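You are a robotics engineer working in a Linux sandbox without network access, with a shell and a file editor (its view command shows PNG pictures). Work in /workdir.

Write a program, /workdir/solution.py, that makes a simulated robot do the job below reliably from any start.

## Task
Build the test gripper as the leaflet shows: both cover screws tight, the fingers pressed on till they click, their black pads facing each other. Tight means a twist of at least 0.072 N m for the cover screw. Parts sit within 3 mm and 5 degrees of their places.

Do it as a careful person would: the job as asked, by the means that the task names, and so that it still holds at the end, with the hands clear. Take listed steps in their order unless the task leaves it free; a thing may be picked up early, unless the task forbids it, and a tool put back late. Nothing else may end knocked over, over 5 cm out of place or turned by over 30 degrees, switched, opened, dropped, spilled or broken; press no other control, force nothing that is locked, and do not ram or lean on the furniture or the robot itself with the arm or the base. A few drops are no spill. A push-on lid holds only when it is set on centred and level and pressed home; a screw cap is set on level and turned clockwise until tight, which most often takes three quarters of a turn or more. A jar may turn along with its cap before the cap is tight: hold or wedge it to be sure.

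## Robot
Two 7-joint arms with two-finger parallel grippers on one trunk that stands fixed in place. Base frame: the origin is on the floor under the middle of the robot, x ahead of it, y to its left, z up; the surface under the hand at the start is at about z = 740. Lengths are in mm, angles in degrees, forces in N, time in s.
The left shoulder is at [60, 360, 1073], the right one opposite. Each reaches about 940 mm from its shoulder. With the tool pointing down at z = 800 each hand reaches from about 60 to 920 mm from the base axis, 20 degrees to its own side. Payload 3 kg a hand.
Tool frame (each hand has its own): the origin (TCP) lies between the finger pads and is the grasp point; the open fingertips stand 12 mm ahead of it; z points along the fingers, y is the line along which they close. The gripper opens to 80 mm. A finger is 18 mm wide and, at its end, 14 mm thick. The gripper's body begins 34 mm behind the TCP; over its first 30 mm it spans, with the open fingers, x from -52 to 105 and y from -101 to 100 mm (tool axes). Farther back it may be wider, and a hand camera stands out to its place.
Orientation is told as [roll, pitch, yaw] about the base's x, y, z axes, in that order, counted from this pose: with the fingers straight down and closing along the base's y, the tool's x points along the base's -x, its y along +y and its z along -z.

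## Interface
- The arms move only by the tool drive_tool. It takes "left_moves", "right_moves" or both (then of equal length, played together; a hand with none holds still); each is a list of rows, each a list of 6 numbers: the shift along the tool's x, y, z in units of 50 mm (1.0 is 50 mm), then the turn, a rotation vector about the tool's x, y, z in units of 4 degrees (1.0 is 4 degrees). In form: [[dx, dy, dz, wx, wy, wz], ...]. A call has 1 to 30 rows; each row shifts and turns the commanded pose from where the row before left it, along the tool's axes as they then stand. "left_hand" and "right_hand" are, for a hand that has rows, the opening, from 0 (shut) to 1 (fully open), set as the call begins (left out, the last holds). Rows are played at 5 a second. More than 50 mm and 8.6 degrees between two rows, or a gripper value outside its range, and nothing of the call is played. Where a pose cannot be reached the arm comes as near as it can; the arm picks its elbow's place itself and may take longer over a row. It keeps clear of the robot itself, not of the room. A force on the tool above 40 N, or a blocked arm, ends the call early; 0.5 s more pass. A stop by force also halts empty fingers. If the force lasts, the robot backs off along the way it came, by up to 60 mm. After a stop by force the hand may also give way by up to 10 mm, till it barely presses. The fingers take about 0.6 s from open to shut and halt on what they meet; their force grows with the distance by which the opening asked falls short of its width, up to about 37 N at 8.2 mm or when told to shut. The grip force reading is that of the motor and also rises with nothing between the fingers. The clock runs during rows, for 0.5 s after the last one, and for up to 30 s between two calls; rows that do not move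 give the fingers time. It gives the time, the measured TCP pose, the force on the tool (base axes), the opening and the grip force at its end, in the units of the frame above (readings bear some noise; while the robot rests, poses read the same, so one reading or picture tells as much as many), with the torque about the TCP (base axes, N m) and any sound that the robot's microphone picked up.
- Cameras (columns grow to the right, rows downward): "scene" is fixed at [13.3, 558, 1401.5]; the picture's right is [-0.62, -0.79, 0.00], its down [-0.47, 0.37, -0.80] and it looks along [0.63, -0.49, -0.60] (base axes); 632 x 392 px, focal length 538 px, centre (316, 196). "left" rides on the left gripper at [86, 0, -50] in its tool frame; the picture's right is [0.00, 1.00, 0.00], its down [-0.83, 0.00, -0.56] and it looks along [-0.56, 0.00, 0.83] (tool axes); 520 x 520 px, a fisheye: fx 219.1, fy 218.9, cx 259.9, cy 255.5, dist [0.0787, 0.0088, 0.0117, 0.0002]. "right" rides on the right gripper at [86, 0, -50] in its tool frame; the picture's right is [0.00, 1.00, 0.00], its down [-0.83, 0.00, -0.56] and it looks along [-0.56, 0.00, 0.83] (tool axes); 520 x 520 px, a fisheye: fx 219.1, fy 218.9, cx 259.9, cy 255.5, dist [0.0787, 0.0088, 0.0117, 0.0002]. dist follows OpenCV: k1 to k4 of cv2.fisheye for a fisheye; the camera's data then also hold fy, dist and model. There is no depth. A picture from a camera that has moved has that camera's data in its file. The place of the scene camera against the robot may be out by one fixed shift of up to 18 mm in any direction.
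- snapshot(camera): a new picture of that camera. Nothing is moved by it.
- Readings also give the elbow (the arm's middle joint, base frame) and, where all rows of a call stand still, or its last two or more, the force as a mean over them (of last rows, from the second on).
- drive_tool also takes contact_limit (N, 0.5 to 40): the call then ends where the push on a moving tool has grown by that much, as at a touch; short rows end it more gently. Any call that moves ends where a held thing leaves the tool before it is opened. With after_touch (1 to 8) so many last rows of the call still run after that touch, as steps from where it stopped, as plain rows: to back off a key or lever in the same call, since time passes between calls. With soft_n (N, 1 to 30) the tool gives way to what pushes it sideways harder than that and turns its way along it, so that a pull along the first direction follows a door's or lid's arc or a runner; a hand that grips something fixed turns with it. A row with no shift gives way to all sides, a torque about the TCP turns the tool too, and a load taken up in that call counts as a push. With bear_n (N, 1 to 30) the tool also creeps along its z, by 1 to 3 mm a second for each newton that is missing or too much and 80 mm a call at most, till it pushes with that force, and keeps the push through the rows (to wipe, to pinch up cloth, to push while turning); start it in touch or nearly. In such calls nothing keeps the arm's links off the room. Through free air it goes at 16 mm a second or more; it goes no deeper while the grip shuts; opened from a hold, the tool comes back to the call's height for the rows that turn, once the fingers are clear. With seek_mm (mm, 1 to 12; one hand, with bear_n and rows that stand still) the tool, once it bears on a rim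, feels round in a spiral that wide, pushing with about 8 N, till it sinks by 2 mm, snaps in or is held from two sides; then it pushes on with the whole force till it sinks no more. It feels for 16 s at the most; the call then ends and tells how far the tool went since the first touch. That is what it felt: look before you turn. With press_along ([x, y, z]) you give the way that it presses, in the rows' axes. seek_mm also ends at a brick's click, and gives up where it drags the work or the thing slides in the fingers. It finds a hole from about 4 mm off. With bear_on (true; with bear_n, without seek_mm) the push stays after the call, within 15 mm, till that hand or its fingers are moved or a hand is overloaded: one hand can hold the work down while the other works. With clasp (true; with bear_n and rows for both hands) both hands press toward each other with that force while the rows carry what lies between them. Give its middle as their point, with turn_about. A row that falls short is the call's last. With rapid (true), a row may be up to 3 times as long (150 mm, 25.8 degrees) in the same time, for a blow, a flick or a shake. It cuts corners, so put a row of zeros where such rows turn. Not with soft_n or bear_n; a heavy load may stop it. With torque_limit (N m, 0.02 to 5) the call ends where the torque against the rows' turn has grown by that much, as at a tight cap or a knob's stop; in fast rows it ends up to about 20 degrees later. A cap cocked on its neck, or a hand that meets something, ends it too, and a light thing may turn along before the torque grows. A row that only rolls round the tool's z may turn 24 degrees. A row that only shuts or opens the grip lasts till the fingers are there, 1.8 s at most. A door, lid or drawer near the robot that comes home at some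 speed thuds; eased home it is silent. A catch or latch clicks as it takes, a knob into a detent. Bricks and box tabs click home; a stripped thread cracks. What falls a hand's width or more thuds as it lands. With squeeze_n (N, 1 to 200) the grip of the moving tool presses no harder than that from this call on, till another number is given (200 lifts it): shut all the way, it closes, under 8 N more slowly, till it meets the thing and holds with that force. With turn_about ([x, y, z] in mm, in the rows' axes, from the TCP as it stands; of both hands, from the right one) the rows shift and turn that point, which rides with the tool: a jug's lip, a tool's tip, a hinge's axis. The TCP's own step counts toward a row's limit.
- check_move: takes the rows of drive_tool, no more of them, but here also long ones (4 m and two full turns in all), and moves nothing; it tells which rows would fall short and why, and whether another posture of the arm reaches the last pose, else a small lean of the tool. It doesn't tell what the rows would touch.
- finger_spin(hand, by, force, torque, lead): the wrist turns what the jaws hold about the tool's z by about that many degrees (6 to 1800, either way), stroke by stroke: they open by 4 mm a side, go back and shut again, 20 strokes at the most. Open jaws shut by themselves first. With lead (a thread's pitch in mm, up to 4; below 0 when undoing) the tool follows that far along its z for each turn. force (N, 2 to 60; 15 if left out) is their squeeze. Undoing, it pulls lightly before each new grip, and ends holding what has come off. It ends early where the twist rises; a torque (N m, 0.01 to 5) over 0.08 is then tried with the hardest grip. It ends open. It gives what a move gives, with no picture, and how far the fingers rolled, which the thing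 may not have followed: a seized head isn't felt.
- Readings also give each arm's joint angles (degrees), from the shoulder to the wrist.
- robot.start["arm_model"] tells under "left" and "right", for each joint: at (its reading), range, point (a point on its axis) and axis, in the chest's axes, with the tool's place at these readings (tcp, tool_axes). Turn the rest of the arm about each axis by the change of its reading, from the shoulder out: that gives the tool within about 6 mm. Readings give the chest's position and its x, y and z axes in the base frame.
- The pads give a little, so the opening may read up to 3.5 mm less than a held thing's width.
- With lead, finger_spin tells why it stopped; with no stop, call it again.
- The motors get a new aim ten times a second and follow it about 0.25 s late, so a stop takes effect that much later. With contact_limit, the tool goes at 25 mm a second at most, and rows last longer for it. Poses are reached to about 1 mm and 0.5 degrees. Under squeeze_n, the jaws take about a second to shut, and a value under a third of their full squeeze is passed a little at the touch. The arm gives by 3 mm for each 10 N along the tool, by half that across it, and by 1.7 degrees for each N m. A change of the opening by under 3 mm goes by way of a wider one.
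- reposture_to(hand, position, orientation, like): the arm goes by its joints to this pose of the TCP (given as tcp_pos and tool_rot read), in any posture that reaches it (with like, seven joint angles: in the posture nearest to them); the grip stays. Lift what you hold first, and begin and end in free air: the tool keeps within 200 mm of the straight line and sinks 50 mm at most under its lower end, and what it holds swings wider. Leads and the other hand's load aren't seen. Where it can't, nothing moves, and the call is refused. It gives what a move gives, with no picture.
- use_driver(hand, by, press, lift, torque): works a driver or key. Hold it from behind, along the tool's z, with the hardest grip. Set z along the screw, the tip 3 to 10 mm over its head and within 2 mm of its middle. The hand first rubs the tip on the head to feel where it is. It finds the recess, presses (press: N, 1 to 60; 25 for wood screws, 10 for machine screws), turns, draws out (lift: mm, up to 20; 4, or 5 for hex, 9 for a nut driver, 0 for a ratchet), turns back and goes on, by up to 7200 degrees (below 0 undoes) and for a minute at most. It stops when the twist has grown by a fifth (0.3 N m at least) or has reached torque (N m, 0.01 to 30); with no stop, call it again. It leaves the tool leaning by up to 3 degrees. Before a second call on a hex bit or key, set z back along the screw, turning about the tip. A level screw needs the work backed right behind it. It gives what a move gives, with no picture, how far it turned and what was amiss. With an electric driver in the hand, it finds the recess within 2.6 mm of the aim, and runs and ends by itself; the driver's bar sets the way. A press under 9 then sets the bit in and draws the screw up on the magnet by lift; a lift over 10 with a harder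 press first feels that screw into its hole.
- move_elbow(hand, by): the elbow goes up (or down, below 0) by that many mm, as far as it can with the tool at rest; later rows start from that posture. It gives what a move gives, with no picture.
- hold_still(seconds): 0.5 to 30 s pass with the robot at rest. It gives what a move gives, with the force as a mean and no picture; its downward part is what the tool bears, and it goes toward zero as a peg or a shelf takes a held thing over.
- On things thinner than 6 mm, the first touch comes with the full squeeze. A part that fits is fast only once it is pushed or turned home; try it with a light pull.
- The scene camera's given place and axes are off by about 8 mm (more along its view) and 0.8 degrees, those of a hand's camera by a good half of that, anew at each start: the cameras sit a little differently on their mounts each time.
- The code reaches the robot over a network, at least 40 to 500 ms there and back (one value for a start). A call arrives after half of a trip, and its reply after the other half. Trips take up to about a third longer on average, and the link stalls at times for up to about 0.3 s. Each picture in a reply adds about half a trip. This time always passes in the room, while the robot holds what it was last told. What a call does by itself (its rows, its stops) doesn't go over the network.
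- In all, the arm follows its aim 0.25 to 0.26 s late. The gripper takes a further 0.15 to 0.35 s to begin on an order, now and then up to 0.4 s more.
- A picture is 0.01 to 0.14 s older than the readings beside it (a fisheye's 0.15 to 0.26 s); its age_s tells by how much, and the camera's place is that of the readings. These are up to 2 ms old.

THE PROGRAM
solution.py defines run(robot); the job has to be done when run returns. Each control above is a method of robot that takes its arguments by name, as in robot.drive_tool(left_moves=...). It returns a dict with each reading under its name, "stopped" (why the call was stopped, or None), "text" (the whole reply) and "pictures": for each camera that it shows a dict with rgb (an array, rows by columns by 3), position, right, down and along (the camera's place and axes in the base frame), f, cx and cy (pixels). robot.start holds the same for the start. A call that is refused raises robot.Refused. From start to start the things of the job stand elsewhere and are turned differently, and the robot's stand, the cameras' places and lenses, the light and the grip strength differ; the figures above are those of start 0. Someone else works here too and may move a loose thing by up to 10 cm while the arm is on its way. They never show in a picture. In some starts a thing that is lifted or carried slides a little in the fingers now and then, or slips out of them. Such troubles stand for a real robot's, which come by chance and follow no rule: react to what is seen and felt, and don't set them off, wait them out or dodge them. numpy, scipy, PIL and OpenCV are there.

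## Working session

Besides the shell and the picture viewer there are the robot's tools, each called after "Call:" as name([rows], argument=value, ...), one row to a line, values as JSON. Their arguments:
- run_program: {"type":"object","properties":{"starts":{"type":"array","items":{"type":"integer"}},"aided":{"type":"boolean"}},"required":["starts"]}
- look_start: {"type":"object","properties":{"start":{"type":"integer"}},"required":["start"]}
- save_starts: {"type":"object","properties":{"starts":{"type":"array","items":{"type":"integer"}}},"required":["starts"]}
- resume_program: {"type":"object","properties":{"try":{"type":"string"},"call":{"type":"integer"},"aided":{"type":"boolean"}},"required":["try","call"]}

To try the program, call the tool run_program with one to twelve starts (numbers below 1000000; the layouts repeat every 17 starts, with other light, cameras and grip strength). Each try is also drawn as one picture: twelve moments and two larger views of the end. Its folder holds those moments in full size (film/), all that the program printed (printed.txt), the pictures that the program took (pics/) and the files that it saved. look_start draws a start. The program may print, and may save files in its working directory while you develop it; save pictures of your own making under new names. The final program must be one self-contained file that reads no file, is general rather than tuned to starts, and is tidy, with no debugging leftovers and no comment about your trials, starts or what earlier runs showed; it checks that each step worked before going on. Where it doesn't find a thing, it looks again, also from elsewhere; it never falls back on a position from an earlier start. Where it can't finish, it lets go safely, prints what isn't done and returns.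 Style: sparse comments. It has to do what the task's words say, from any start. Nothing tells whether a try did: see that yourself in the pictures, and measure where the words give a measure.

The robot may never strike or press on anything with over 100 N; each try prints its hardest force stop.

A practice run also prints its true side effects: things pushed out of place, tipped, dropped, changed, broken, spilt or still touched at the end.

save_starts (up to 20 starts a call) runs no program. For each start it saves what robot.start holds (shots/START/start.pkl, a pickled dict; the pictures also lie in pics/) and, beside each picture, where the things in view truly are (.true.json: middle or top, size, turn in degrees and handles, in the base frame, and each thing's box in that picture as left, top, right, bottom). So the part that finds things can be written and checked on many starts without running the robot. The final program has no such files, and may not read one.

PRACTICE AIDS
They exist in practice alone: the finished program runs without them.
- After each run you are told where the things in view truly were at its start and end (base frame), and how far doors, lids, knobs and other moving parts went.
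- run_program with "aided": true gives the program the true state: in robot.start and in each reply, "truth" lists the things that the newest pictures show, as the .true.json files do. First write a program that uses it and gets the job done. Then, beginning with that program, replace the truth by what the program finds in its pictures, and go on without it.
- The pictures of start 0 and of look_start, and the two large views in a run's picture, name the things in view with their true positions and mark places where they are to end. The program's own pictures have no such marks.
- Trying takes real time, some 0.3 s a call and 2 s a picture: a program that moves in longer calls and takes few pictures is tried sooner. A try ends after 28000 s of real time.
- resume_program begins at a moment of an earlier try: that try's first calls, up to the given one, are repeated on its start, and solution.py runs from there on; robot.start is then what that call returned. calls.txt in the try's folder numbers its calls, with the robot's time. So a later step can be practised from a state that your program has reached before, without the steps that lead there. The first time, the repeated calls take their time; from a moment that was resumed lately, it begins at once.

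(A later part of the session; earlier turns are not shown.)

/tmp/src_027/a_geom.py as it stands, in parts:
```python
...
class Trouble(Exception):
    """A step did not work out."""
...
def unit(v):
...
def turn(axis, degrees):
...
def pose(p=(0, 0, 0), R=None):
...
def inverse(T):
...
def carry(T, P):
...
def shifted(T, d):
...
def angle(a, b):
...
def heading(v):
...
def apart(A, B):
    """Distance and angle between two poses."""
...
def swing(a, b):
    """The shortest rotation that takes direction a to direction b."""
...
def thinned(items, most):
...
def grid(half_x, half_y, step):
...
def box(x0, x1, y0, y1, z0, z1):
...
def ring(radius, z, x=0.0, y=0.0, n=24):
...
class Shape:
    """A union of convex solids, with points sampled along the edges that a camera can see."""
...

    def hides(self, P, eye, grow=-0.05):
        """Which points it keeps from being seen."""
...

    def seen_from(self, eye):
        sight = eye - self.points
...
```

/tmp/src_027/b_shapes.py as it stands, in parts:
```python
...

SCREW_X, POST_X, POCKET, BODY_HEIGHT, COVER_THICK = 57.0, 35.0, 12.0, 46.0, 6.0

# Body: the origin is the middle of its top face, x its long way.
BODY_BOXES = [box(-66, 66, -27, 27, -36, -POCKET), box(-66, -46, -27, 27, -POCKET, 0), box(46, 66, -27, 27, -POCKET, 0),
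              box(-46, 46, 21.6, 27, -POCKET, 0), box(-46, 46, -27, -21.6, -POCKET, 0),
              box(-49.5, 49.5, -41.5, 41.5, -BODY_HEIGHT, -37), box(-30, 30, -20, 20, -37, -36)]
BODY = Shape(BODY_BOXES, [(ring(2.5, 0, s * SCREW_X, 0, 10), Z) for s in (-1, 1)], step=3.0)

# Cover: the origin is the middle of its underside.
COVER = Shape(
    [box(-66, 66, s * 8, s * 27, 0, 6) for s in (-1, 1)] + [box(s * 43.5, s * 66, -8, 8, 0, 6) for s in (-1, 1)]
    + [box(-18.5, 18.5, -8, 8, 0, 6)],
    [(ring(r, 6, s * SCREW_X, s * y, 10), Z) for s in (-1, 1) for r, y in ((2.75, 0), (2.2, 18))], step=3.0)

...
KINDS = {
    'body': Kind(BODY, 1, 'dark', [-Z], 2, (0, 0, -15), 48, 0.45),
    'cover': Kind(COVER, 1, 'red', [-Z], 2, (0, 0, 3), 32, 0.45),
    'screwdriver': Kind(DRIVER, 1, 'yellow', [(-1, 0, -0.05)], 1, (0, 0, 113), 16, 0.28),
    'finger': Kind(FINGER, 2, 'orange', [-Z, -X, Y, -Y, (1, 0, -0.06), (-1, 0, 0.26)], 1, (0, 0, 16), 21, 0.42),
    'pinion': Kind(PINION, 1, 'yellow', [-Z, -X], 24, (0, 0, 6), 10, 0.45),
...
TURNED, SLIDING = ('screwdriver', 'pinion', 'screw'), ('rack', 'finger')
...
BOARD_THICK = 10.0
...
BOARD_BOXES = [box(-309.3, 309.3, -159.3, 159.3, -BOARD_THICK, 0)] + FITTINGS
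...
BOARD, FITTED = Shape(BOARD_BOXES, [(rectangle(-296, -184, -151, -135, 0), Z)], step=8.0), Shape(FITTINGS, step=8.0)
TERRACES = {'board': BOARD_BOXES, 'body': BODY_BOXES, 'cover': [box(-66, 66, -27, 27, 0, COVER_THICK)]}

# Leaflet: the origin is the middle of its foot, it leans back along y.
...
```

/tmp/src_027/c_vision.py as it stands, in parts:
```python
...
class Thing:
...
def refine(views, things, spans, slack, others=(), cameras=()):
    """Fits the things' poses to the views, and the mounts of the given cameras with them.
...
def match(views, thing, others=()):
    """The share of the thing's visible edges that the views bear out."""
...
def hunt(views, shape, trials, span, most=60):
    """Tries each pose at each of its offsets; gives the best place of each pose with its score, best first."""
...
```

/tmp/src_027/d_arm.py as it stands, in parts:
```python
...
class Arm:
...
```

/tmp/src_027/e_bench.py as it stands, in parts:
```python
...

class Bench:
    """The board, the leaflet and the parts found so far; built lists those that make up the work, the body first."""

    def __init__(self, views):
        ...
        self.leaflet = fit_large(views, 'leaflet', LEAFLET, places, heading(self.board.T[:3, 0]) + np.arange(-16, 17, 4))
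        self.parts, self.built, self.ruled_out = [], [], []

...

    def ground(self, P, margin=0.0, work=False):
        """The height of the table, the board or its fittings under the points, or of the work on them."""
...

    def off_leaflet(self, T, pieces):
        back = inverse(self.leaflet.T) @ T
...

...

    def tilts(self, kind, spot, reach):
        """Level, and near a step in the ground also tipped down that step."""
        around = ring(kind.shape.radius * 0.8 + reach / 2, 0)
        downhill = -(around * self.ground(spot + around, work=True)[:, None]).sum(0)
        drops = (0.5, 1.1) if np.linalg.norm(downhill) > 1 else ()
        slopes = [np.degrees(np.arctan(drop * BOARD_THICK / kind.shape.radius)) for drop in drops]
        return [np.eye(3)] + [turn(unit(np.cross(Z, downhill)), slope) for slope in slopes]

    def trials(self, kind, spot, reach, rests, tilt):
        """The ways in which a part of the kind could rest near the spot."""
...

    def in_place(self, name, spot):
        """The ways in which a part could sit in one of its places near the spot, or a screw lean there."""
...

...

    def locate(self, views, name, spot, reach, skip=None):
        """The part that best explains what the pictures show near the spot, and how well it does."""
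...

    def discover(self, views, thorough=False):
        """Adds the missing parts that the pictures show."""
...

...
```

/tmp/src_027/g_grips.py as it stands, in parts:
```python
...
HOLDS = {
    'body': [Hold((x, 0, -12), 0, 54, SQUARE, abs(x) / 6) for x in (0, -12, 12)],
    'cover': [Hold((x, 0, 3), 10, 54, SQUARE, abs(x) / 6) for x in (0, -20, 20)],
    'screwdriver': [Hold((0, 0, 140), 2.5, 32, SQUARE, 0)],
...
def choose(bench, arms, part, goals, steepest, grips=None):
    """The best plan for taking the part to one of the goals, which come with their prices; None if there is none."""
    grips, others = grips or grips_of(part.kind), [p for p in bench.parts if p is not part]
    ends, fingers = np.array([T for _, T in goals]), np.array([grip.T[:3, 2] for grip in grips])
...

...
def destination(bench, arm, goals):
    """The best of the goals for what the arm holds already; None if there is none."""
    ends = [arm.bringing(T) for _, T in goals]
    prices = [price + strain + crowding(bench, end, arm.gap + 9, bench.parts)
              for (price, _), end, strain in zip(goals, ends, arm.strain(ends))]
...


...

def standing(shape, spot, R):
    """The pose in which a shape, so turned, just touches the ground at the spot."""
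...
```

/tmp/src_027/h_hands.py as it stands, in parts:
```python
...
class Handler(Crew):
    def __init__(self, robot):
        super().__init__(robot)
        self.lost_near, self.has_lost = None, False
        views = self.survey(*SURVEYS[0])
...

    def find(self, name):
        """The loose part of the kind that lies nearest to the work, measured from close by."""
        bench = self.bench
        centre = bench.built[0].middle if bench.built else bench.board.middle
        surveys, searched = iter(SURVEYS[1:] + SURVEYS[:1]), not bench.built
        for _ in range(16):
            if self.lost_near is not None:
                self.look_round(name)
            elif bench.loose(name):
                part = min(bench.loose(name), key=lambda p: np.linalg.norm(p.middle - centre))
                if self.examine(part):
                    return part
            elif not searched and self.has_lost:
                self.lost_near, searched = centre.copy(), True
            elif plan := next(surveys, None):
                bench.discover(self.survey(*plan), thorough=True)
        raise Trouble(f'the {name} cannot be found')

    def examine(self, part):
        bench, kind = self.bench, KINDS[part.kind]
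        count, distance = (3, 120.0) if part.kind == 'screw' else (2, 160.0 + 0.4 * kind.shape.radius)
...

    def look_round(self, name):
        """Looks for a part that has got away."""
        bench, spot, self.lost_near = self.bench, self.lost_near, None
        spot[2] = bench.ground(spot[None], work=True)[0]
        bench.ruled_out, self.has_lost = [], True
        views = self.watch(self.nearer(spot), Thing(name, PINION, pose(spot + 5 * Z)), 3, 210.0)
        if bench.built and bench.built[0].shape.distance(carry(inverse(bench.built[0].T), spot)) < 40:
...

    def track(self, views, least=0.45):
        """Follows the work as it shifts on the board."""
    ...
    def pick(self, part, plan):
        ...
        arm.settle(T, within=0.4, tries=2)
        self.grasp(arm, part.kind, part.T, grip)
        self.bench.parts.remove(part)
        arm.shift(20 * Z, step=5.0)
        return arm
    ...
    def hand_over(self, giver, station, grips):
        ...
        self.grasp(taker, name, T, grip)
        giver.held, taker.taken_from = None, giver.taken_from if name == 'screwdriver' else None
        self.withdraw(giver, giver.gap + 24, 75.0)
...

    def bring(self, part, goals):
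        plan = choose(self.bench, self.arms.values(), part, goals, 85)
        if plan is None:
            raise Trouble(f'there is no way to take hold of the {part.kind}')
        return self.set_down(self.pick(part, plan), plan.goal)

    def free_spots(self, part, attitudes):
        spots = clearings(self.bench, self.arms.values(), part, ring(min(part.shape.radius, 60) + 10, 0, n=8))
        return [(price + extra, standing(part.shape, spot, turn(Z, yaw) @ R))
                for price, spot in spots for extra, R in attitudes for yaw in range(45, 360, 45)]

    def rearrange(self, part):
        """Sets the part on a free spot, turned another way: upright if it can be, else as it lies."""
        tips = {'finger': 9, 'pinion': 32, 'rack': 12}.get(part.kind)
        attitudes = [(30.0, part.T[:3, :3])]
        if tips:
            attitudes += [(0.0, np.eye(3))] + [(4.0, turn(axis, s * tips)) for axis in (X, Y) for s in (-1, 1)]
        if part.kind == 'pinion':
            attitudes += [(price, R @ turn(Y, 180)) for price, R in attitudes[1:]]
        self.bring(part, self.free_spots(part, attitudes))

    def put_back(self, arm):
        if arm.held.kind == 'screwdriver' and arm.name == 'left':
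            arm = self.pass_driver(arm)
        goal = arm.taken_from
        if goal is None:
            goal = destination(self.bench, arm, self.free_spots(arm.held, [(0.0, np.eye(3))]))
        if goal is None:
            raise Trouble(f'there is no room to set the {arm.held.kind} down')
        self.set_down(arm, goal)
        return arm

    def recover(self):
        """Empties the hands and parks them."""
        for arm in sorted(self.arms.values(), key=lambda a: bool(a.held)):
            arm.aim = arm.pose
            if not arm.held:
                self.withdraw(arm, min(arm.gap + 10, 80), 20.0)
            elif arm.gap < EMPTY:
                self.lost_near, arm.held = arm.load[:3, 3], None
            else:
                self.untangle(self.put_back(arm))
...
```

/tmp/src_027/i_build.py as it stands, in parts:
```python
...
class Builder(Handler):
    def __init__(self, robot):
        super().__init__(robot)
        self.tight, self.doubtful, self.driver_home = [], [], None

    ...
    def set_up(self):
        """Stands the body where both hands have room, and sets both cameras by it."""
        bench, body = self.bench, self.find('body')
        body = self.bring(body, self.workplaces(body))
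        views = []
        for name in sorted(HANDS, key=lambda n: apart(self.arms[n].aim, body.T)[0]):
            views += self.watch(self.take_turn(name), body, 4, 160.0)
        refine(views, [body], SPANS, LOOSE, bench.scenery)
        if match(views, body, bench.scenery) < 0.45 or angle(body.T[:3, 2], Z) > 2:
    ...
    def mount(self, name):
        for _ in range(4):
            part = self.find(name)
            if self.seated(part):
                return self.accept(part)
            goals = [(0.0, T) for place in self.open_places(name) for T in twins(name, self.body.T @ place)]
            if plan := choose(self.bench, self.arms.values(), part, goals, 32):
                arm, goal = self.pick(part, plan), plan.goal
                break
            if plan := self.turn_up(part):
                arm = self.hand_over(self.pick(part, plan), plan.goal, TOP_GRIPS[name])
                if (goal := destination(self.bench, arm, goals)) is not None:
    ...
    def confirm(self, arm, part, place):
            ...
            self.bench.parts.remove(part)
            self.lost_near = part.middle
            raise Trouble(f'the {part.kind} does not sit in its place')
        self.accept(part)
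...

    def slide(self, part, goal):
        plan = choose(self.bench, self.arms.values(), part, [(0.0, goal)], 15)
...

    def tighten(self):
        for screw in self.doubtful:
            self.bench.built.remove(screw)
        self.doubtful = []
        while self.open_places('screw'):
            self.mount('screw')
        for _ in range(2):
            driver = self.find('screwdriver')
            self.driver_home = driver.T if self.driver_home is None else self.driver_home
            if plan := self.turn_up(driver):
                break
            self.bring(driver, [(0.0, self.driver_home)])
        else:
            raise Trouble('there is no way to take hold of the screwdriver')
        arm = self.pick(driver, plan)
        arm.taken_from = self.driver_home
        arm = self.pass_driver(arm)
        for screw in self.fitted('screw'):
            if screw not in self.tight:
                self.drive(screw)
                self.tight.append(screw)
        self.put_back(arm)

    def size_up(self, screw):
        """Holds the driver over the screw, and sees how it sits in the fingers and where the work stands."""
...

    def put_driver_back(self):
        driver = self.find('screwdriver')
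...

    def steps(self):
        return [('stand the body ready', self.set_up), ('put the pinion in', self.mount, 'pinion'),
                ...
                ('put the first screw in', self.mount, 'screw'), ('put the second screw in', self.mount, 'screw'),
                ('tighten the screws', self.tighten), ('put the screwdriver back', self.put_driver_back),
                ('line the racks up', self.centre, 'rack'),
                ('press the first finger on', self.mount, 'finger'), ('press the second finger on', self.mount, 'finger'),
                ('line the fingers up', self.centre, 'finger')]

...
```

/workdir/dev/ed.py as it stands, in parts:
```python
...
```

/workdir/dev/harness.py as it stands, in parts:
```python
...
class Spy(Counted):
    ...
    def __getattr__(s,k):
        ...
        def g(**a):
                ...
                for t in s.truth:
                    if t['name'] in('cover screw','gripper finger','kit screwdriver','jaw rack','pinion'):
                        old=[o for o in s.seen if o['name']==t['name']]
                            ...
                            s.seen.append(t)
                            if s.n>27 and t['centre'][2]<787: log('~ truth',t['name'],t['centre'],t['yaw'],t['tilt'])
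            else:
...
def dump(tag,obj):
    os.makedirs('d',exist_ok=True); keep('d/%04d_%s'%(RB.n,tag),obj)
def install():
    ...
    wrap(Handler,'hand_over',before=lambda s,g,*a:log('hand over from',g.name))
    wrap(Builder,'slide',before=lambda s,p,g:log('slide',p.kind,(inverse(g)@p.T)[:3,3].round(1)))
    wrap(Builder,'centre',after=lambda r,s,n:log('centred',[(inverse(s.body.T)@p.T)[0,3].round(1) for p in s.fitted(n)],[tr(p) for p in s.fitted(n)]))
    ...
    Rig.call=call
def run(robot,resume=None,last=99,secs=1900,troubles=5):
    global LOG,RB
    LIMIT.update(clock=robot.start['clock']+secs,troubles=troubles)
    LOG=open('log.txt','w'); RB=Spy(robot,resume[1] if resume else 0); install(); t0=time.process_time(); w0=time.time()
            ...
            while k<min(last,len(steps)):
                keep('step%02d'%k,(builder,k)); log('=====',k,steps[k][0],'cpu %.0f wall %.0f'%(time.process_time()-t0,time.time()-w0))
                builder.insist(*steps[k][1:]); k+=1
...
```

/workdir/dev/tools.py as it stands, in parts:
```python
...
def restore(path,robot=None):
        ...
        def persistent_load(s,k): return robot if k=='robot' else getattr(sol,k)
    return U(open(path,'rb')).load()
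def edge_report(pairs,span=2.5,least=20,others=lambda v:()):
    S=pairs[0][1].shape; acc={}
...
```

```bash
cd /workdir/dev; cat > /tmp/e.py <<'EOF'
from ed import *
between('src/a_geom.py','    def hides(self','    def seen_from','''    def crossing(self, P, eye, grow):
        """The share of the way from each point to the eye after which the shape is left behind."""
        near = np.linalg.norm(np.cross(unit(P - eye), self.middle - eye), axis=1) < self.radius + 2 * abs(grow)
        d0 = P[near] @ self.planes[:, :3].T + self.planes[:, 3] - grow
        slope = self.planes[:, :3] @ eye + self.planes[:, 3] - grow - d0
        slope[np.abs(slope) < 1e-9] = 1e-9
        t = -d0 / slope
        enter = np.maximum.reduceat(np.where(slope < 0, t, 0), self.firsts, axis=1)
        leave = np.minimum.reduceat(np.where(slope > 0, t, 1), self.firsts, axis=1)
        share = np.zeros(len(P))
        share[near] = np.where(np.maximum(enter, 0) < np.minimum(leave, 1), np.minimum(leave, 1), 0).max(1)
        return share

    def hides(self, P, eye, grow=-0.05):
        return self.crossing(P, eye, grow) > 0

''')
sub('src/b_shapes.py',"TERRACES = {'board': BOARD_BOXES, 'body': BODY_BOXES, 'cover': [box(-66, 66, -27, 27, 0, COVER_THICK)]}\n","")
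sub('src/b_shapes.py',"SCREW_X, POST_X, POCKET, BODY_HEIGHT, COVER_THICK = 57.0, 35.0, 12.0, 46.0, 6.0","SCREW_X, POST_X, POCKET, BODY_HEIGHT = 57.0, 35.0, 12.0, 46.0")
between('src/b_shapes.py','BODY_BOXES = [','# Cover:','''BODY = Shape(
    [box(-66, 66, -27, 27, -36, -POCKET), box(-66, -46, -27, 27, -POCKET, 0), box(46, 66, -27, 27, -POCKET, 0),
     box(-46, 46, 21.6, 27, -POCKET, 0), box(-46, 46, -27, -21.6, -POCKET, 0),
     box(-49.5, 49.5, -41.5, 41.5, -BODY_HEIGHT, -37), box(-30, 30, -20, 20, -37, -36)],
    [(ring(2.5, 0, s * SCREW_X, 0, 10), Z) for s in (-1, 1)], step=3.0)

''')
sub('src/e_bench.py','''class Bench:
''','''def any_side(name):
    """Directions all round a part, less those that its symmetry repeats."""
    if name in TURNED:
        return [turn(Y, a) @ -Z for a in range(0, 91 if name == 'pinion' else 181, 13)]
    k = np.arange(200)
    z, a = (k + 0.5) / 100 - 1, k * np.pi * (3 - np.sqrt(5))
    sides = np.stack([np.sqrt(1 - z * z) * np.cos(a), np.sqrt(1 - z * z) * np.sin(a), z], 1)
    return sides[((sides[:, 0] > -0.1) | (KINDS[name].spins == 1)) & ((z < 0) | (name != 'cover'))]


class Relief:
    """The height of the ground round a spot with the parts on it, their edges drawn in a little."""
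    STEP, INSET, SKY = 1.5, 1.2, 1e5

    def __init__(self, bench, parts, spot, half):
        cells = spot + grid(half, half, self.STEP)
        P = cells.reshape(-1, 3)
        P[:, 2] = bench.ground(P, -self.INSET)
        for part in parts:
            back = inverse(part.T)
            share = part.shape.crossing(carry(back, P), carry(back, spot + self.SKY * Z), -self.INSET)
            P[:, 2] += share * self.SKY + self.INSET * (share > 0)
        self.corner, self.height = P[0, :2], cells[..., 2]

    def __call__(self, P):
        index = np.clip(np.rint((P[..., :2] - self.corner) / self.STEP).astype(int), 0, len(self.height) - 1)
        return self.height[index[..., 0], index[..., 1]]


class Bench:
''')
between('src/e_bench.py','    def ground(self','    def off_leaflet','''    def ground(self, P, margin=0.0):
        """The height of the table, the board or its fittings under the points."""
        height = np.full(P.shape[:-1], self.level - BOARD_THICK)
        Q = carry(inverse(self.board.T), P)[..., :2]
        for solid in BOARD_BOXES:
            height[((Q > solid[0, :2] - margin) & (Q < solid[-1, :2] + margin)).all(-1)] = solid[-1, 2] + self.level
        return height

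''')
sub('src/e_bench.py',"self.ground(spot + around, work=True)","self.ground(spot + around)")
between('src/e_bench.py','    def trials(self','    def in_place','''    def trials(self, kind, spot, reach, relief, rests, tilt=None):
        """The ways in which a part could lie on those sides near the spot: level, or tilted and propped up."""
        shape = kind.shape
        offsets = grid(reach, reach, np.clip(min(shape.radius, 2 * reach) / 10, 1.2, 4)).reshape(-1, 3)
        tried = offsets[:1 if np.ptp(relief.height) == 0 else None]
        support = np.vstack([thinned(shape.corners, 32), thinned(shape.skin, 100)])
        for rest in rests:
            for yaw in np.arange(0, 360 / kind.spins if abs(rest[2]) == 1 else 360, np.clip(400 / shape.radius, 4, 15)):
                R = (np.eye(3) if tilt is None else tilt) @ turn(Z, yaw) @ swing(unit(np.array(rest)), -Z)
                T = pose(spot - R @ kind.mark, R)
                feet, middle = carry(T, support), carry(T, shape.middle)
                lifts = relief(feet + tried[:, None]) - feet[:, 2]
                lift = lifts.max(1)
                if tilt is None:
                    bearing = lifts > lift[:, None] - 1
                    overhang = np.linalg.norm(bearing @ (feet - middle)[:, :2], axis=1) / bearing.sum(1)
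                    lift = np.where(overhang < 0.4 * shape.radius, lift, relief(middle + tried) - feet[:, 2].min())
                yield T, offsets + lift[:, None] * Z

''')
between('src/e_bench.py','    def tilts(self','    def trials','''    def tilts(self, kind, spot, reach):
        """Level, and near a step in the ground also tipped down that step."""
        around = ring(kind.shape.radius * 0.8 + reach / 2, 0)
        downhill = -(around * self.ground(spot + around)[:, None]).sum(0)
        drops = (0.5, 1.1) if np.linalg.norm(downhill) > 1 else ()
        slopes = [np.degrees(np.arctan(drop * BOARD_THICK / kind.shape.radius)) for drop in drops]
        return [None] + [turn(unit(np.cross(Z, downhill)), slope) for slope in slopes]

''')
between('src/e_bench.py','    def locate(self','    def discover','''    def guesses(self, name, spot, reach, relief, known):
        """Groups of trials, likeliest first: each with its slack, its doubt, and the rating that makes it needless."""
        kind = KINDS[name]
        yield self.in_place(name, spot), LOOSE, 0.0, 1.0
        if known:
            yield [(known.T, grid(4, 4, 2).reshape(-1, 3))], LOOSE, 0.04, 1.0
        for unusual, rests in enumerate((kind.rests[:1], kind.rests[1:])):
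            for tilt in self.tilts(kind, spot, reach):
                slack, doubt = (RESTING, 0.0) if tilt is None else (LOOSE, 0.04)
                yield self.trials(kind, spot, reach, relief, rests, tilt), slack, doubt + 0.02 * unusual, CLEAR if unusual else 1.0
        if name in self.lost:
            yield self.trials(kind, spot, reach, relief, any_side(name), np.eye(3)), LOOSE, 0.07, kind.sure + 0.08

    def locate(self, views, name, spot, reach, known=None):
        """The part that best explains what the pictures show near the spot, and how well it does."""
        kind = KINDS[name]
        parts = [p for p in self.parts if p is not known]
        others, relief = parts + [self.board], Relief(self, parts, spot, reach + 1.6 * kind.shape.radius)
        best = (0.0, None)
        for k, (trials, slack, doubt, enough) in enumerate(self.guesses(name, spot, reach, relief, known)):
            if best[0] > enough:
                continue
            tried, solid = [], [p for p in parts if k or p.kind == name]
            for _, T in hunt(views, kind.shape, trials, 2):
                if len(tried) == (7 if name == 'screw' or doubt > 0.06 else 3):
                    break
                if all(differ(kind, T, other) for other in tried):
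                    tried.append(T)
                    thing = Thing(name, kind.shape, T)
                    refine(views, [thing], SPANS, slack, others)
                    if name in TURNED and abs(thing.T[2, 2]) < 0.99:
                        thing.T = thing.T @ pose(R=turn(Z, heading(thing.T[2])))
                    rating = self.rate(views, thing, others) - doubt
                    if rating > best[0] and self.off_parts(np.eye(4), [thing], solid) > -2:
                        best = (rating, thing)
        return best

''')
sub('src/e_bench.py',"self.parts, self.built, self.ruled_out = [], [], []","self.parts, self.built, self.ruled_out, self.lost = [], [], [], set()")
sub('src/h_hands.py',"""        spot[2] = bench.ground(spot[None], work=True)[0]
        bench.ruled_out, self.has_lost = [], True
""","""        spot[2] = Relief(bench, bench.built, spot, 3)(spot)
        bench.ruled_out = []
        bench.lost.add(name)
""")
sub('src/h_hands.py',"self.lost_near, self.has_lost = None, False","self.lost_near = None")
sub('src/h_hands.py',"elif not searched and self.has_lost:","elif not searched and name in bench.lost:")
EOF
PYTHONPATH=. python /tmp/e.py; (time python t_find.py 0 1 2 5 9 11 13 14 16) > /tmp/find_after.txt 2>&1 & (time python t_close.py all 3 4 6 7 8 10 12 15) > /tmp/close_after.txt 2>&1; wait; cat /tmp/find_after.txt /tmp/close_after.txt | cut -c1-150
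```

```text
== 0 board [-0.3 -0.3 -0.4] n 10 t 1.6 17.9
== 1 board [-0.  -0.3 -0.5] n 10 t 1.5 13.4
     screwdriver [ 477. -298.  760.] err [-2.1  0.9 -5. ] dyaw -1 tilt 85 true 0
     screw [ 724. -233.  743.] err [ 2.1 -4.3  0.4] dyaw 0 tilt 81 true 80
== 2 board [ 0.  -0.1 -0.6] n 10 t 1.5 14.5
     screwdriver [ 476. -326.  760.] err [-1.8  0.3 -5. ] dyaw -1 tilt 85 true 0
== 5 board [-0.1 -0.4 -0.3] n 10 t 1.6 15.6
== 9 board [-0.1 -0.7 -0.2] n 10 t 1.7 12.4
== 11 board [-0.5 -0.1 -0.4] n 10 t 1.6 13.9
     screw [ 754. -112.  758.] err [-2.7 -0.4 -0.7] dyaw 0 tilt 180 true 0
== 13 board [-0.  -0.7 -0.5] n 10 t 1.4 11.4
     screwdriver [ 416. -194.  760.] err [-1.7  0.7 -4.9] dyaw -1 tilt 85 true 0
== 14 board [ 0.3 -0.2 -0.5] n 10 t 1.5 10.4
== 16 board [-0.4 -0.3 -0.5] n 10 t 1.5 8.6

real	2m12.860s
user	2m23.774s
sys	0m0.177s
Traceback (most recent call last):
  File "/workdir/dev/t_close.py", line 10, in <module>
    r,p=b.locate(vs,k,spot+[2,-2,0],10,old);
        ~~~~~~~~^^^^^^^^^^^^^^^^^^^^^^^^^^^
  File "/workdir/src/e_bench.py", line 221, in locate
    for k, (trials, slack, doubt, enough) in enumerate(self.guesses(name, spot, reach, relief, known)):
                                             ~~~~~~~~~^^^^^^^^^^^^^^^^^^^^^^^^^^^^^^^^^^^^^^^^^^^^^^^^
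  File "/workdir/src/e_bench.py", line 212, in guesses
    if name in self.lost:
               ^^^^^^^^^
AttributeError: 'Bench' object has no attribute 'lost'. Did you mean: 'loose'?

real	0m1.863s
user	0m1.689s
sys	0m0.160s
```

```bash
cd /workdir/dev; cat > /tmp/e.py <<'EOF'
from ed import *
between('src/h_hands.py','    def find(self','    def examine','''    def find(self, name):
        """The loose part of the kind that lies nearest to the work, measured from close by."""
        bench = self.bench
        centre = bench.built[0].middle if bench.built else bench.board.middle
        surveys, searched = iter(SURVEYS[1:] + SURVEYS[:1]), not bench.built
        for _ in range(16):
            if self.astray:
                self.look_round(*self.astray.pop())
            elif bench.loose(name):
                part = min(bench.loose(name), key=lambda p: np.linalg.norm(p.middle - centre))
                if self.examine(part):
                    return part
            elif not searched and name in bench.lost:
                self.astray, searched = [(name, centre)], True
            elif plan := next(surveys, None):
                bench.discover(self.survey(*plan), thorough=True)
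                bench.lost |= set() if bench.loose(name) else {name}
        raise Trouble(f'the {name} cannot be found')

''')
between('src/h_hands.py','    def look_round(self','    def track','''    def look_round(self, name, spot):
        """Looks for a part that has got away, and at what it may have hit."""
        bench = self.bench
        spot = np.r_[spot[:2], Relief(bench, bench.built, spot, 3)(spot) + 5]
        bench.ruled_out = []
        bench.lost.add(name)
        views = self.watch(self.nearer(spot), Thing(name, PINION, pose(spot)), 3, 210.0)
        bench.parts = [p for p in bench.parts if p in bench.built or np.linalg.norm(p.middle - spot) > 110
                       or match(views, p, bench.scenery) > 0.7 * KINDS[p.kind].sure]
        if bench.built and bench.off_parts(pose(spot), [Thing(name, PINION, pose())], bench.built) < 35:
            self.track(views, FAINT)
            rating, seen = bench.locate(views, name, spot, 35)
            if rating > KINDS[name].sure + 0.05:
                bench.parts.append(seen)
        bench.discover(views, thorough=True)

''')
sub('src/h_hands.py',"        self.lost_near = None\n","        self.astray, self.driver_home = [], None\n")
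sub('src/h_hands.py',"                self.lost_near, arm.held = arm.load[:3, 3], None\n","                self.astray.append((arm.held.kind, carry(arm.load, arm.held.shape.middle)))\n                arm.held = None\n")
sub('src/i_build.py',"            self.lost_near = part.middle\n","            self.astray.append((part.kind, part.middle))\n")
sub('src/i_build.py',"self.tight, self.doubtful, self.driver_home = [], [], None","self.tight, self.doubtful = [], []")
sub('src/h_hands.py',"""        self.grasp(arm, part.kind, part.T, grip)
        self.bench.parts.remove(part)
""","""        if part.kind == 'screwdriver' and self.driver_home is None:
            self.driver_home = part.T
        self.grasp(arm, part.kind, part.T, grip)
        self.bench.parts.remove(part)
""")
between('src/h_hands.py','    def bring(self','    def put_back','''    def bring(self, part, goals):
        """Carries the part to one of the goals; gives None if it cannot be taken."""
        if plan := choose(self.bench, self.arms.values(), part, goals, 85):
            return self.set_down(self.pick(part, plan), plan.goal)
        return None

    def slide(self, part, goal):
        """Draws a part of the work, or the whole of it by its body, to the goal."""
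        plan = choose(self.bench, self.arms.values(), part, [(0.0, part.T)], 15)
        if plan is None:
            raise Trouble(f'there is no way to take hold of the {part.kind}')
        arm, T = self.take_turn(plan.arm.name), part.T @ plan.grip.T
        self.travel(arm, T @ pose((0, 0, -35)), plan.opening)
        if not arm.move(T, step=4.0, contact_limit=8):
            raise Trouble(f'something is in the way of taking the {part.kind}')
        arm.settle(T)
        arm.wait(3, gap=0)
        if part.kind == 'body':
            arm.move(goal @ plan.grip.T, step=3.0, contact_limit=16)
            self.bench.move_work(arm.pose @ inverse(plan.grip.T))
        else:
            arm.move(goal @ plan.grip.T, step=1.0, contact_limit=6)
            arm.settle(goal @ plan.grip.T, tries=2)
            part.T = goal
        self.withdraw(arm, plan.opening)

    def free_spots(self, part, attitudes):
        shape, spots = part.shape, functools.partial(clearings, self.bench, self.arms.values(), part)
        turned = [(extra, turn(Z, yaw) @ R) for extra, R in attitudes for yaw in range(45, 360, 45)]
        round_spots = spots(ring(shape.radius + 10, 0, n=8)) if shape.radius < 60 else []
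        return [(price + extra, standing(shape, spot, R)) for extra, R in turned
                for price, spot in round_spots or spots((shape.corners - shape.middle) @ R.T)]

    def rearrange(self, part):
        """Sets the part on a free spot, as near to upright as it can be."""
        tips = {'finger': 9, 'pinion': 32, 'rack': 12}.get(part.kind)
        attitudes = [(30.0, part.T[:3, :3])]
        if tips:
            attitudes += [(0.0, np.eye(3))] + [(4.0, turn(axis, s * tips)) for axis in (X, Y) for s in (-1, 1)]
        if part.kind == 'pinion':
            attitudes += [(price, R @ turn(Y, 180)) for price, R in attitudes[1:]]
        if part.kind == 'rack' and part.T[2, 2] < -0.2:
            attitudes += [(12.0, swing(side, -Z)) for side in (-X, Y, -Y)]
        if not self.bring(part, self.free_spots(part, attitudes)):
            self.make_room(part)

    def make_room(self, part):
        """Moves away what hems the part in."""
        bench = self.bench
        room = {p: bench.off_parts(np.eye(4), [part], [p], 150) - (p.middle[2] - bench.level) for p in bench.parts
                if p is not part and p not in bench.built[1:]}
        for other in sorted((p for p in room if room[p] < 90), key=room.get):
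            if other in bench.built:
                if (goal := way_off(bench, part)) is not None:
                    return self.slide(other, goal)
            elif self.examine(other) and self.bring(other, self.free_spots(other, [(0.0, other.T[:3, :3])])):
                return None
        raise Trouble(f'there is no way to take hold of the {part.kind}')

''')
sub('src/h_hands.py',"        goal = arm.taken_from\n","        goal = self.driver_home if arm.held.kind == 'screwdriver' else arm.taken_from\n")
sub('src/h_hands.py',"giver.held, taker.taken_from = None, giver.taken_from if name == 'screwdriver' else None","giver.held, taker.taken_from = None, None")
between('src/i_build.py','    def slide(self','    def tighten','')
between('src/i_build.py',"        for _ in range(2):\n            driver","        for screw in self.fitted('screw'):\n            if screw not",'''        for _ in range(4):
            driver = self.find('screwdriver')
            if plan := self.turn_up(driver):
                break
            if self.driver_is_home(driver) or not self.bring(driver, [(0.0, self.driver_home)]):
                self.make_room(driver)
        else:
            raise Trouble('there is no way to take hold of the screwdriver')
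        arm = self.pass_driver(self.pick(driver, plan))
''')
between('src/i_build.py','    def put_driver_back','    def steps','''    def driver_is_home(self, driver):
        home = driver.T if self.driver_home is None else self.driver_home
        return apart(driver.T, home)[0] < 25 and angle(driver.T[:3, 2], home[:3, 2]) < 12

    def put_driver_back(self):
        for _ in range(4):
            driver = self.find('screwdriver')
            if self.driver_is_home(driver):
                return
            if not self.bring(driver, [(0.0, self.driver_home)]):
                self.make_room(driver)
        raise Trouble('the screwdriver does not stay in its place')

''')
sub('src/i_build.py',"""        bench, body = self.bench, self.find('body')
        body = self.bring(body, self.workplaces(body))
""","""        bench, body = self.bench, self.find('body')
        if not (moved := self.bring(body, self.workplaces(body))):
            self.make_room(body)
            raise Trouble('the body was hemmed in')
        body = moved
""")
sub('src/i_build.py',"""                ('tighten the screws', self.tighten), ('put the screwdriver back', self.put_driver_back),
                ('line the racks up', self.centre, 'rack'),
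""","""                ('tighten the screws', self.tighten), ('line the racks up', self.centre, 'rack'),
""")
sub('src/i_build.py',"('line the fingers up', self.centre, 'finger')]","('put the screwdriver back', self.put_driver_back), ('line the fingers up', self.centre, 'finger')]")
sub('src/i_build.py',"        for _ in range(4):\n            part = self.find(name)","        for _ in range(6):\n            part = self.find(name)")
sub('src/g_grips.py',"""    'body': [Hold((x, 0, -12), 0, 54, SQUARE, abs(x) / 6) for x in (0, -12, 12)],
""","""    'body': [Hold((x, 0, z), 0, 54, SQUARE, abs(x) / 6 + price) for x in (0, -14, 14) for z, price in ((-12, 0), (-4, 4))],
""")
sub('src/g_grips.py','''    grips, others = grips or''','''    if not goals:
        return None
    grips, others = grips or''')
sub('src/g_grips.py','''    ends = [arm.bringing(T) for _, T in goals]
''','''    if not goals:
        return None
    ends = [arm.bringing(T) for _, T in goals]
''')
sub('src/g_grips.py','''def standing(shape''','''def way_off(bench, part):
    """Where the work can be slid so as to leave the part most room; None if it cannot be."""
    body, loose = bench.built[0], [p for p in bench.parts if p not in bench.built]
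    allowed = min(bench.off_parts(pose(), [body], loose), 6) - 1
    ways = [d for d in ring(60, 0, n=16) if (bench.ground(carry(body.T, BODY.corners * (0.8, 1, 1)) + d) == bench.level).all()
            and all(bench.off_parts(pose(s * d), [body], loose) > allowed for s in (0.25, 0.5, 0.75, 1))]
    return shifted(body.T, max(ways, key=lambda d: bench.off_parts(pose(d), [body], [part], 99))) if ways else None


def standing(shape''')
sub('dev/tools.py',"    return U(open(path,'rb')).load()","    return U(open(path,'rb')).load()\nBench.lost=frozenset()")
sub('dev/harness.py',"    wrap(Builder,'slide',","    wrap(Handler,'make_room',before=lambda s,p:log('make room for',p.kind))\n    wrap(Handler,'slide',")
sub('dev/harness.py',"keep('d/%04d_%s'%(RB.n,tag),obj)","keep('d/%04d_%s'%(RB.n,tag),obj+(RB.truth,))")
sub('dev/harness.py',"def run(robot,resume=None,last=99,secs=1900,troubles=5):\n    global LOG,RB\n",'''def drops(seed,kinds):
    rng=np.random.default_rng(seed); travel=Crew.travel; done=set()
    def g(s,arm,T,gap=None):
        if arm.held and arm.held.kind in kinds and LAST['step'] not in done and apart(arm.aim,T)[0]>40:
            done.add(LAST['step']); rise,rest=s.route(arm,T); arm.play(rise)
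            k=int(len(rest)*(rng.uniform(0,.7) if rng.random()<.55 else rng.uniform(.65,.95)))
            arm.play(rest[:k]); arm.play(rest[k:k+3],gap=min(arm.gap+14,80)); arm.wait(3,gap=0)
            log('INJECTED DROP',arm.held.kind,carry(arm.load,arm.held.shape.middle).round(),'%d/%d'%(k,len(rest)),'gap',arm.gap); LIMIT['troubles']+=1
            raise Trouble('injected')
        return travel(s,arm,T,gap)
    Crew.travel=g
def run(robot,resume=None,last=99,secs=1900,troubles=5,drop=None,drive=True):
    global LOG,RB
    if drop: drops(int(abs(robot.start['left_tcp_pos'][0])*1000+time.time()),drop)
    if not drive: Builder.drive=lambda s,p:None
    sol.print=lambda *a:log('PRINT',*a)
''')
sub('dev/harness.py',"keep('step%02d'%k,(builder,k)); log('====='","LAST['step']=k; keep('step%02d'%k,(builder,k)); log('====='")
sub('dev/harness.py',"if s.n>27 and t['centre'][2]<787:","if s.n>27 and (t['centre'][2]<787 or t['tilt']>8 and t['name']!='kit screwdriver'):")
sub('dev/harness.py',"('cover screw','gripper finger','kit screwdriver','jaw rack','pinion')","('cover screw','gripper finger','kit screwdriver','jaw rack','pinion','red cover','gripper body')")
EOF
PYTHONPATH=. python /tmp/e.py; python t_close.py all 3 4 13 15 | cut -c1-150; grep -n "lost_near\|has_lost\|taken_from" ../src/*.py
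```

```text
3 screw [413. -87. 759.] r 0.59 err [0.5 0.1 0.9] dyaw 0 tilt 4 true 0
13 pinion [655. 255. 750.] r 0.76 err [0.6 0.9 0.2] dyaw 0 tilt 30 true 35
15 screw [626. -56. 759.] r 0.46 err [ 0.3 -0.5  0.8] dyaw 0 tilt 4 true 0
15 screw [ 784. -149.  759.] r 0.37 err [-0.6  0.5 -0.7] dyaw 0 tilt 0 true 0
finger rating [0.67 0.67 0.7 ] mean [-0.36  0.01  0.05  0.18  0.18] sd [0.29 0.48 0.42 1.01 0.1 ]
rack rating [0.63 0.64 0.65] mean [-0.03 -0.07 -0.3  -0.06  0.14] sd [0.4  0.44 0.1  0.7  0.05]
pinion rating [0.76 0.76 0.78] mean [0.24 0.26 0.57 0.   0.36] sd [0.44 0.6  0.27 0.   0.59]
screw rating [0.37 0.47 0.57] mean [ 0.24 -0.16 -0.02  0.    1.26] sd [0.7  0.6  0.58 0.   1.66]
body rating [0.73 0.75 0.77] mean [ 0.11 -0.1  -0.44  0.31  0.08] sd [0.41 0.21 0.06 0.09 0.05]
screwdriver rating [0.45 0.46 0.47] mean [-0.07  0.47 -2.41 -0.48 86.85] sd [0.22 0.34 0.57 0.4  0.4 ]
cover rating [0.74 0.75 0.79] mean [ 0.12  0.01 -0.11  0.06  0.16] sd [0.3  0.49 0.13 0.31 0.08]
../src/d_arm.py:87:        self.held, self.taken_from = None, None
../src/h_hands.py:117:        arm.taken_from = T
../src/h_hands.py:163:        giver.held, taker.taken_from = None, None
../src/h_hands.py:253:        goal = self.driver_home if arm.held.kind == 'screwdriver' else arm.taken_from
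```

```bash
cd /workdir/dev; cat > /tmp/e.py <<'EOF'
from ed import *
sub('src/e_bench.py',"""        if known:
            yield [(known.T, grid(4, 4, 2).reshape(-1, 3))], LOOSE, 0.04, 1.0
""","")
sub('src/e_bench.py',"""        if name in self.lost:
            yield self.trials(kind, spot, reach, relief, any_side(name), np.eye(3)), LOOSE, 0.07, kind.sure + 0.08
""","""        if name in self.lost:
            yield [(known.T, grid(4, 4, 2).reshape(-1, 3))] if known else [], LOOSE, 0.07, 1.0
            yield self.trials(kind, spot, reach, relief, any_side(name), np.eye(3)), LOOSE, 0.07, 1.35 * kind.sure
""")
between('src/i_build.py','    def tighten(self','    def size_up','''    def tighten(self):
        while self.doubtful:
            self.bench.built.remove(self.doubtful.pop())
        while self.open_places('screw'):
            self.mount('screw')
        if slack := [screw for screw in self.fitted('screw') if screw not in self.tight]:
            arm = self.take_driver()
            for screw in slack:
                self.drive(screw)
                self.tight.append(screw)
            self.put_back(arm)

    def take_driver(self):
        for _ in range(4):
            driver = self.find('screwdriver')
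            if plan := self.turn_up(driver):
                return self.pass_driver(self.pick(driver, plan))
            if self.driver_is_home(driver) or not self.bring(driver, [(0.0, self.driver_home)]):
                self.make_room(driver)
        raise Trouble('there is no way to take hold of the screwdriver')

''')
EOF
PYTHONPATH=. python /tmp/e.py
cat > t_room.py <<'EOF'
# offline smoke test of make_room / rearrange / tumbled timing with the kinematic mock
from tools import *
from mock import Mock
import harness
d,b=tuned(14); b.lost={'rack','cover','finger','pinion','screw','screwdriver','body'}
for k,t,vs in d['close']:
    k='screwdriver' if k=='driver' else k
    old=min((p for p in b.parts if p.kind==k),key=lambda p:np.linalg.norm(p.middle-t['centre'])); kind=KINDS[k]; spot=carry(old.T,kind.mark)
    for reach in (10,35)[:1+(k in('rack','cover'))]:
        t0=time.time(); rel=Relief(b,[p for p in b.parts if p is not old],spot,reach+1.6*kind.shape.radius)
        h=hunt(vs,kind.shape,b.trials(kind,spot,reach,rel,any_side(k),np.eye(3)),2); th=Thing(k,kind.shape,h[0][1]); refine(vs,[th],SPANS,LOOSE,[b.board])
        print(k,reach,len(h),'%.0fs'%(time.time()-t0),np.round([x[0] for x in h[:4]],2),'r %.2f'%b.rate(vs,th,[b.board]),(th.middle-old.middle).round(1),'%.0f'%angle(th.T[:3,2],old.T[:3,2]))
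EOF
python t_room.py
```

```text
pinion 10 145 1s [0.43 0.41 0.41 0.39] r 0.79 [-0.1 -0.2  0.4] 3
rack 10 7200 15s [0.39 0.33 0.31 0.31] r 0.68 [ 0.1 -0.3 -0.2] 1
rack 35 7200 29s [0.36 0.33 0.31 0.31] r 0.68 [ 0.1 -0.4 -0.3] 1
finger 10 6600 11s [0.41 0.4  0.37 0.37] r 0.56 [-1.1  0.3 -1.2] 16
finger 10 6600 13s [0.37 0.37 0.35 0.33] r 0.50 [ 0.2  0.3 -1.2] 18
rack 10 7200 15s [0.41 0.4  0.34 0.33] r 0.70 [0.2 0.3 0.2] 0
rack 35 7200 27s [0.41 0.39 0.35 0.34] r 0.70 [0.2 0.3 0.2] 0
screw 10 313 1s [0.35 0.29 0.29 0.29] r 0.64 [-0.3  0.   0.7] 4
screw 10 313 1s [0.3  0.29 0.27 0.26] r 0.55 [ 1.9 -0.1 -1. ] 6
body 10 7548 18s [0.43 0.39 0.35 0.32] r 0.76 [-0.2  0.4 -0.5] 0
screwdriver 10 1260 3s [0.44 0.43 0.33 0.33] r 0.37 [-0.6 -0.2  2.6] 3
cover 10 3640 8s [0.4  0.39 0.38 0.38] r 0.60 [0.7 0.3 1. ] 5
cover 35 3640 17s [0.4  0.38 0.38 0.36] r 0.60 [0.7 0.3 1. ] 5
```

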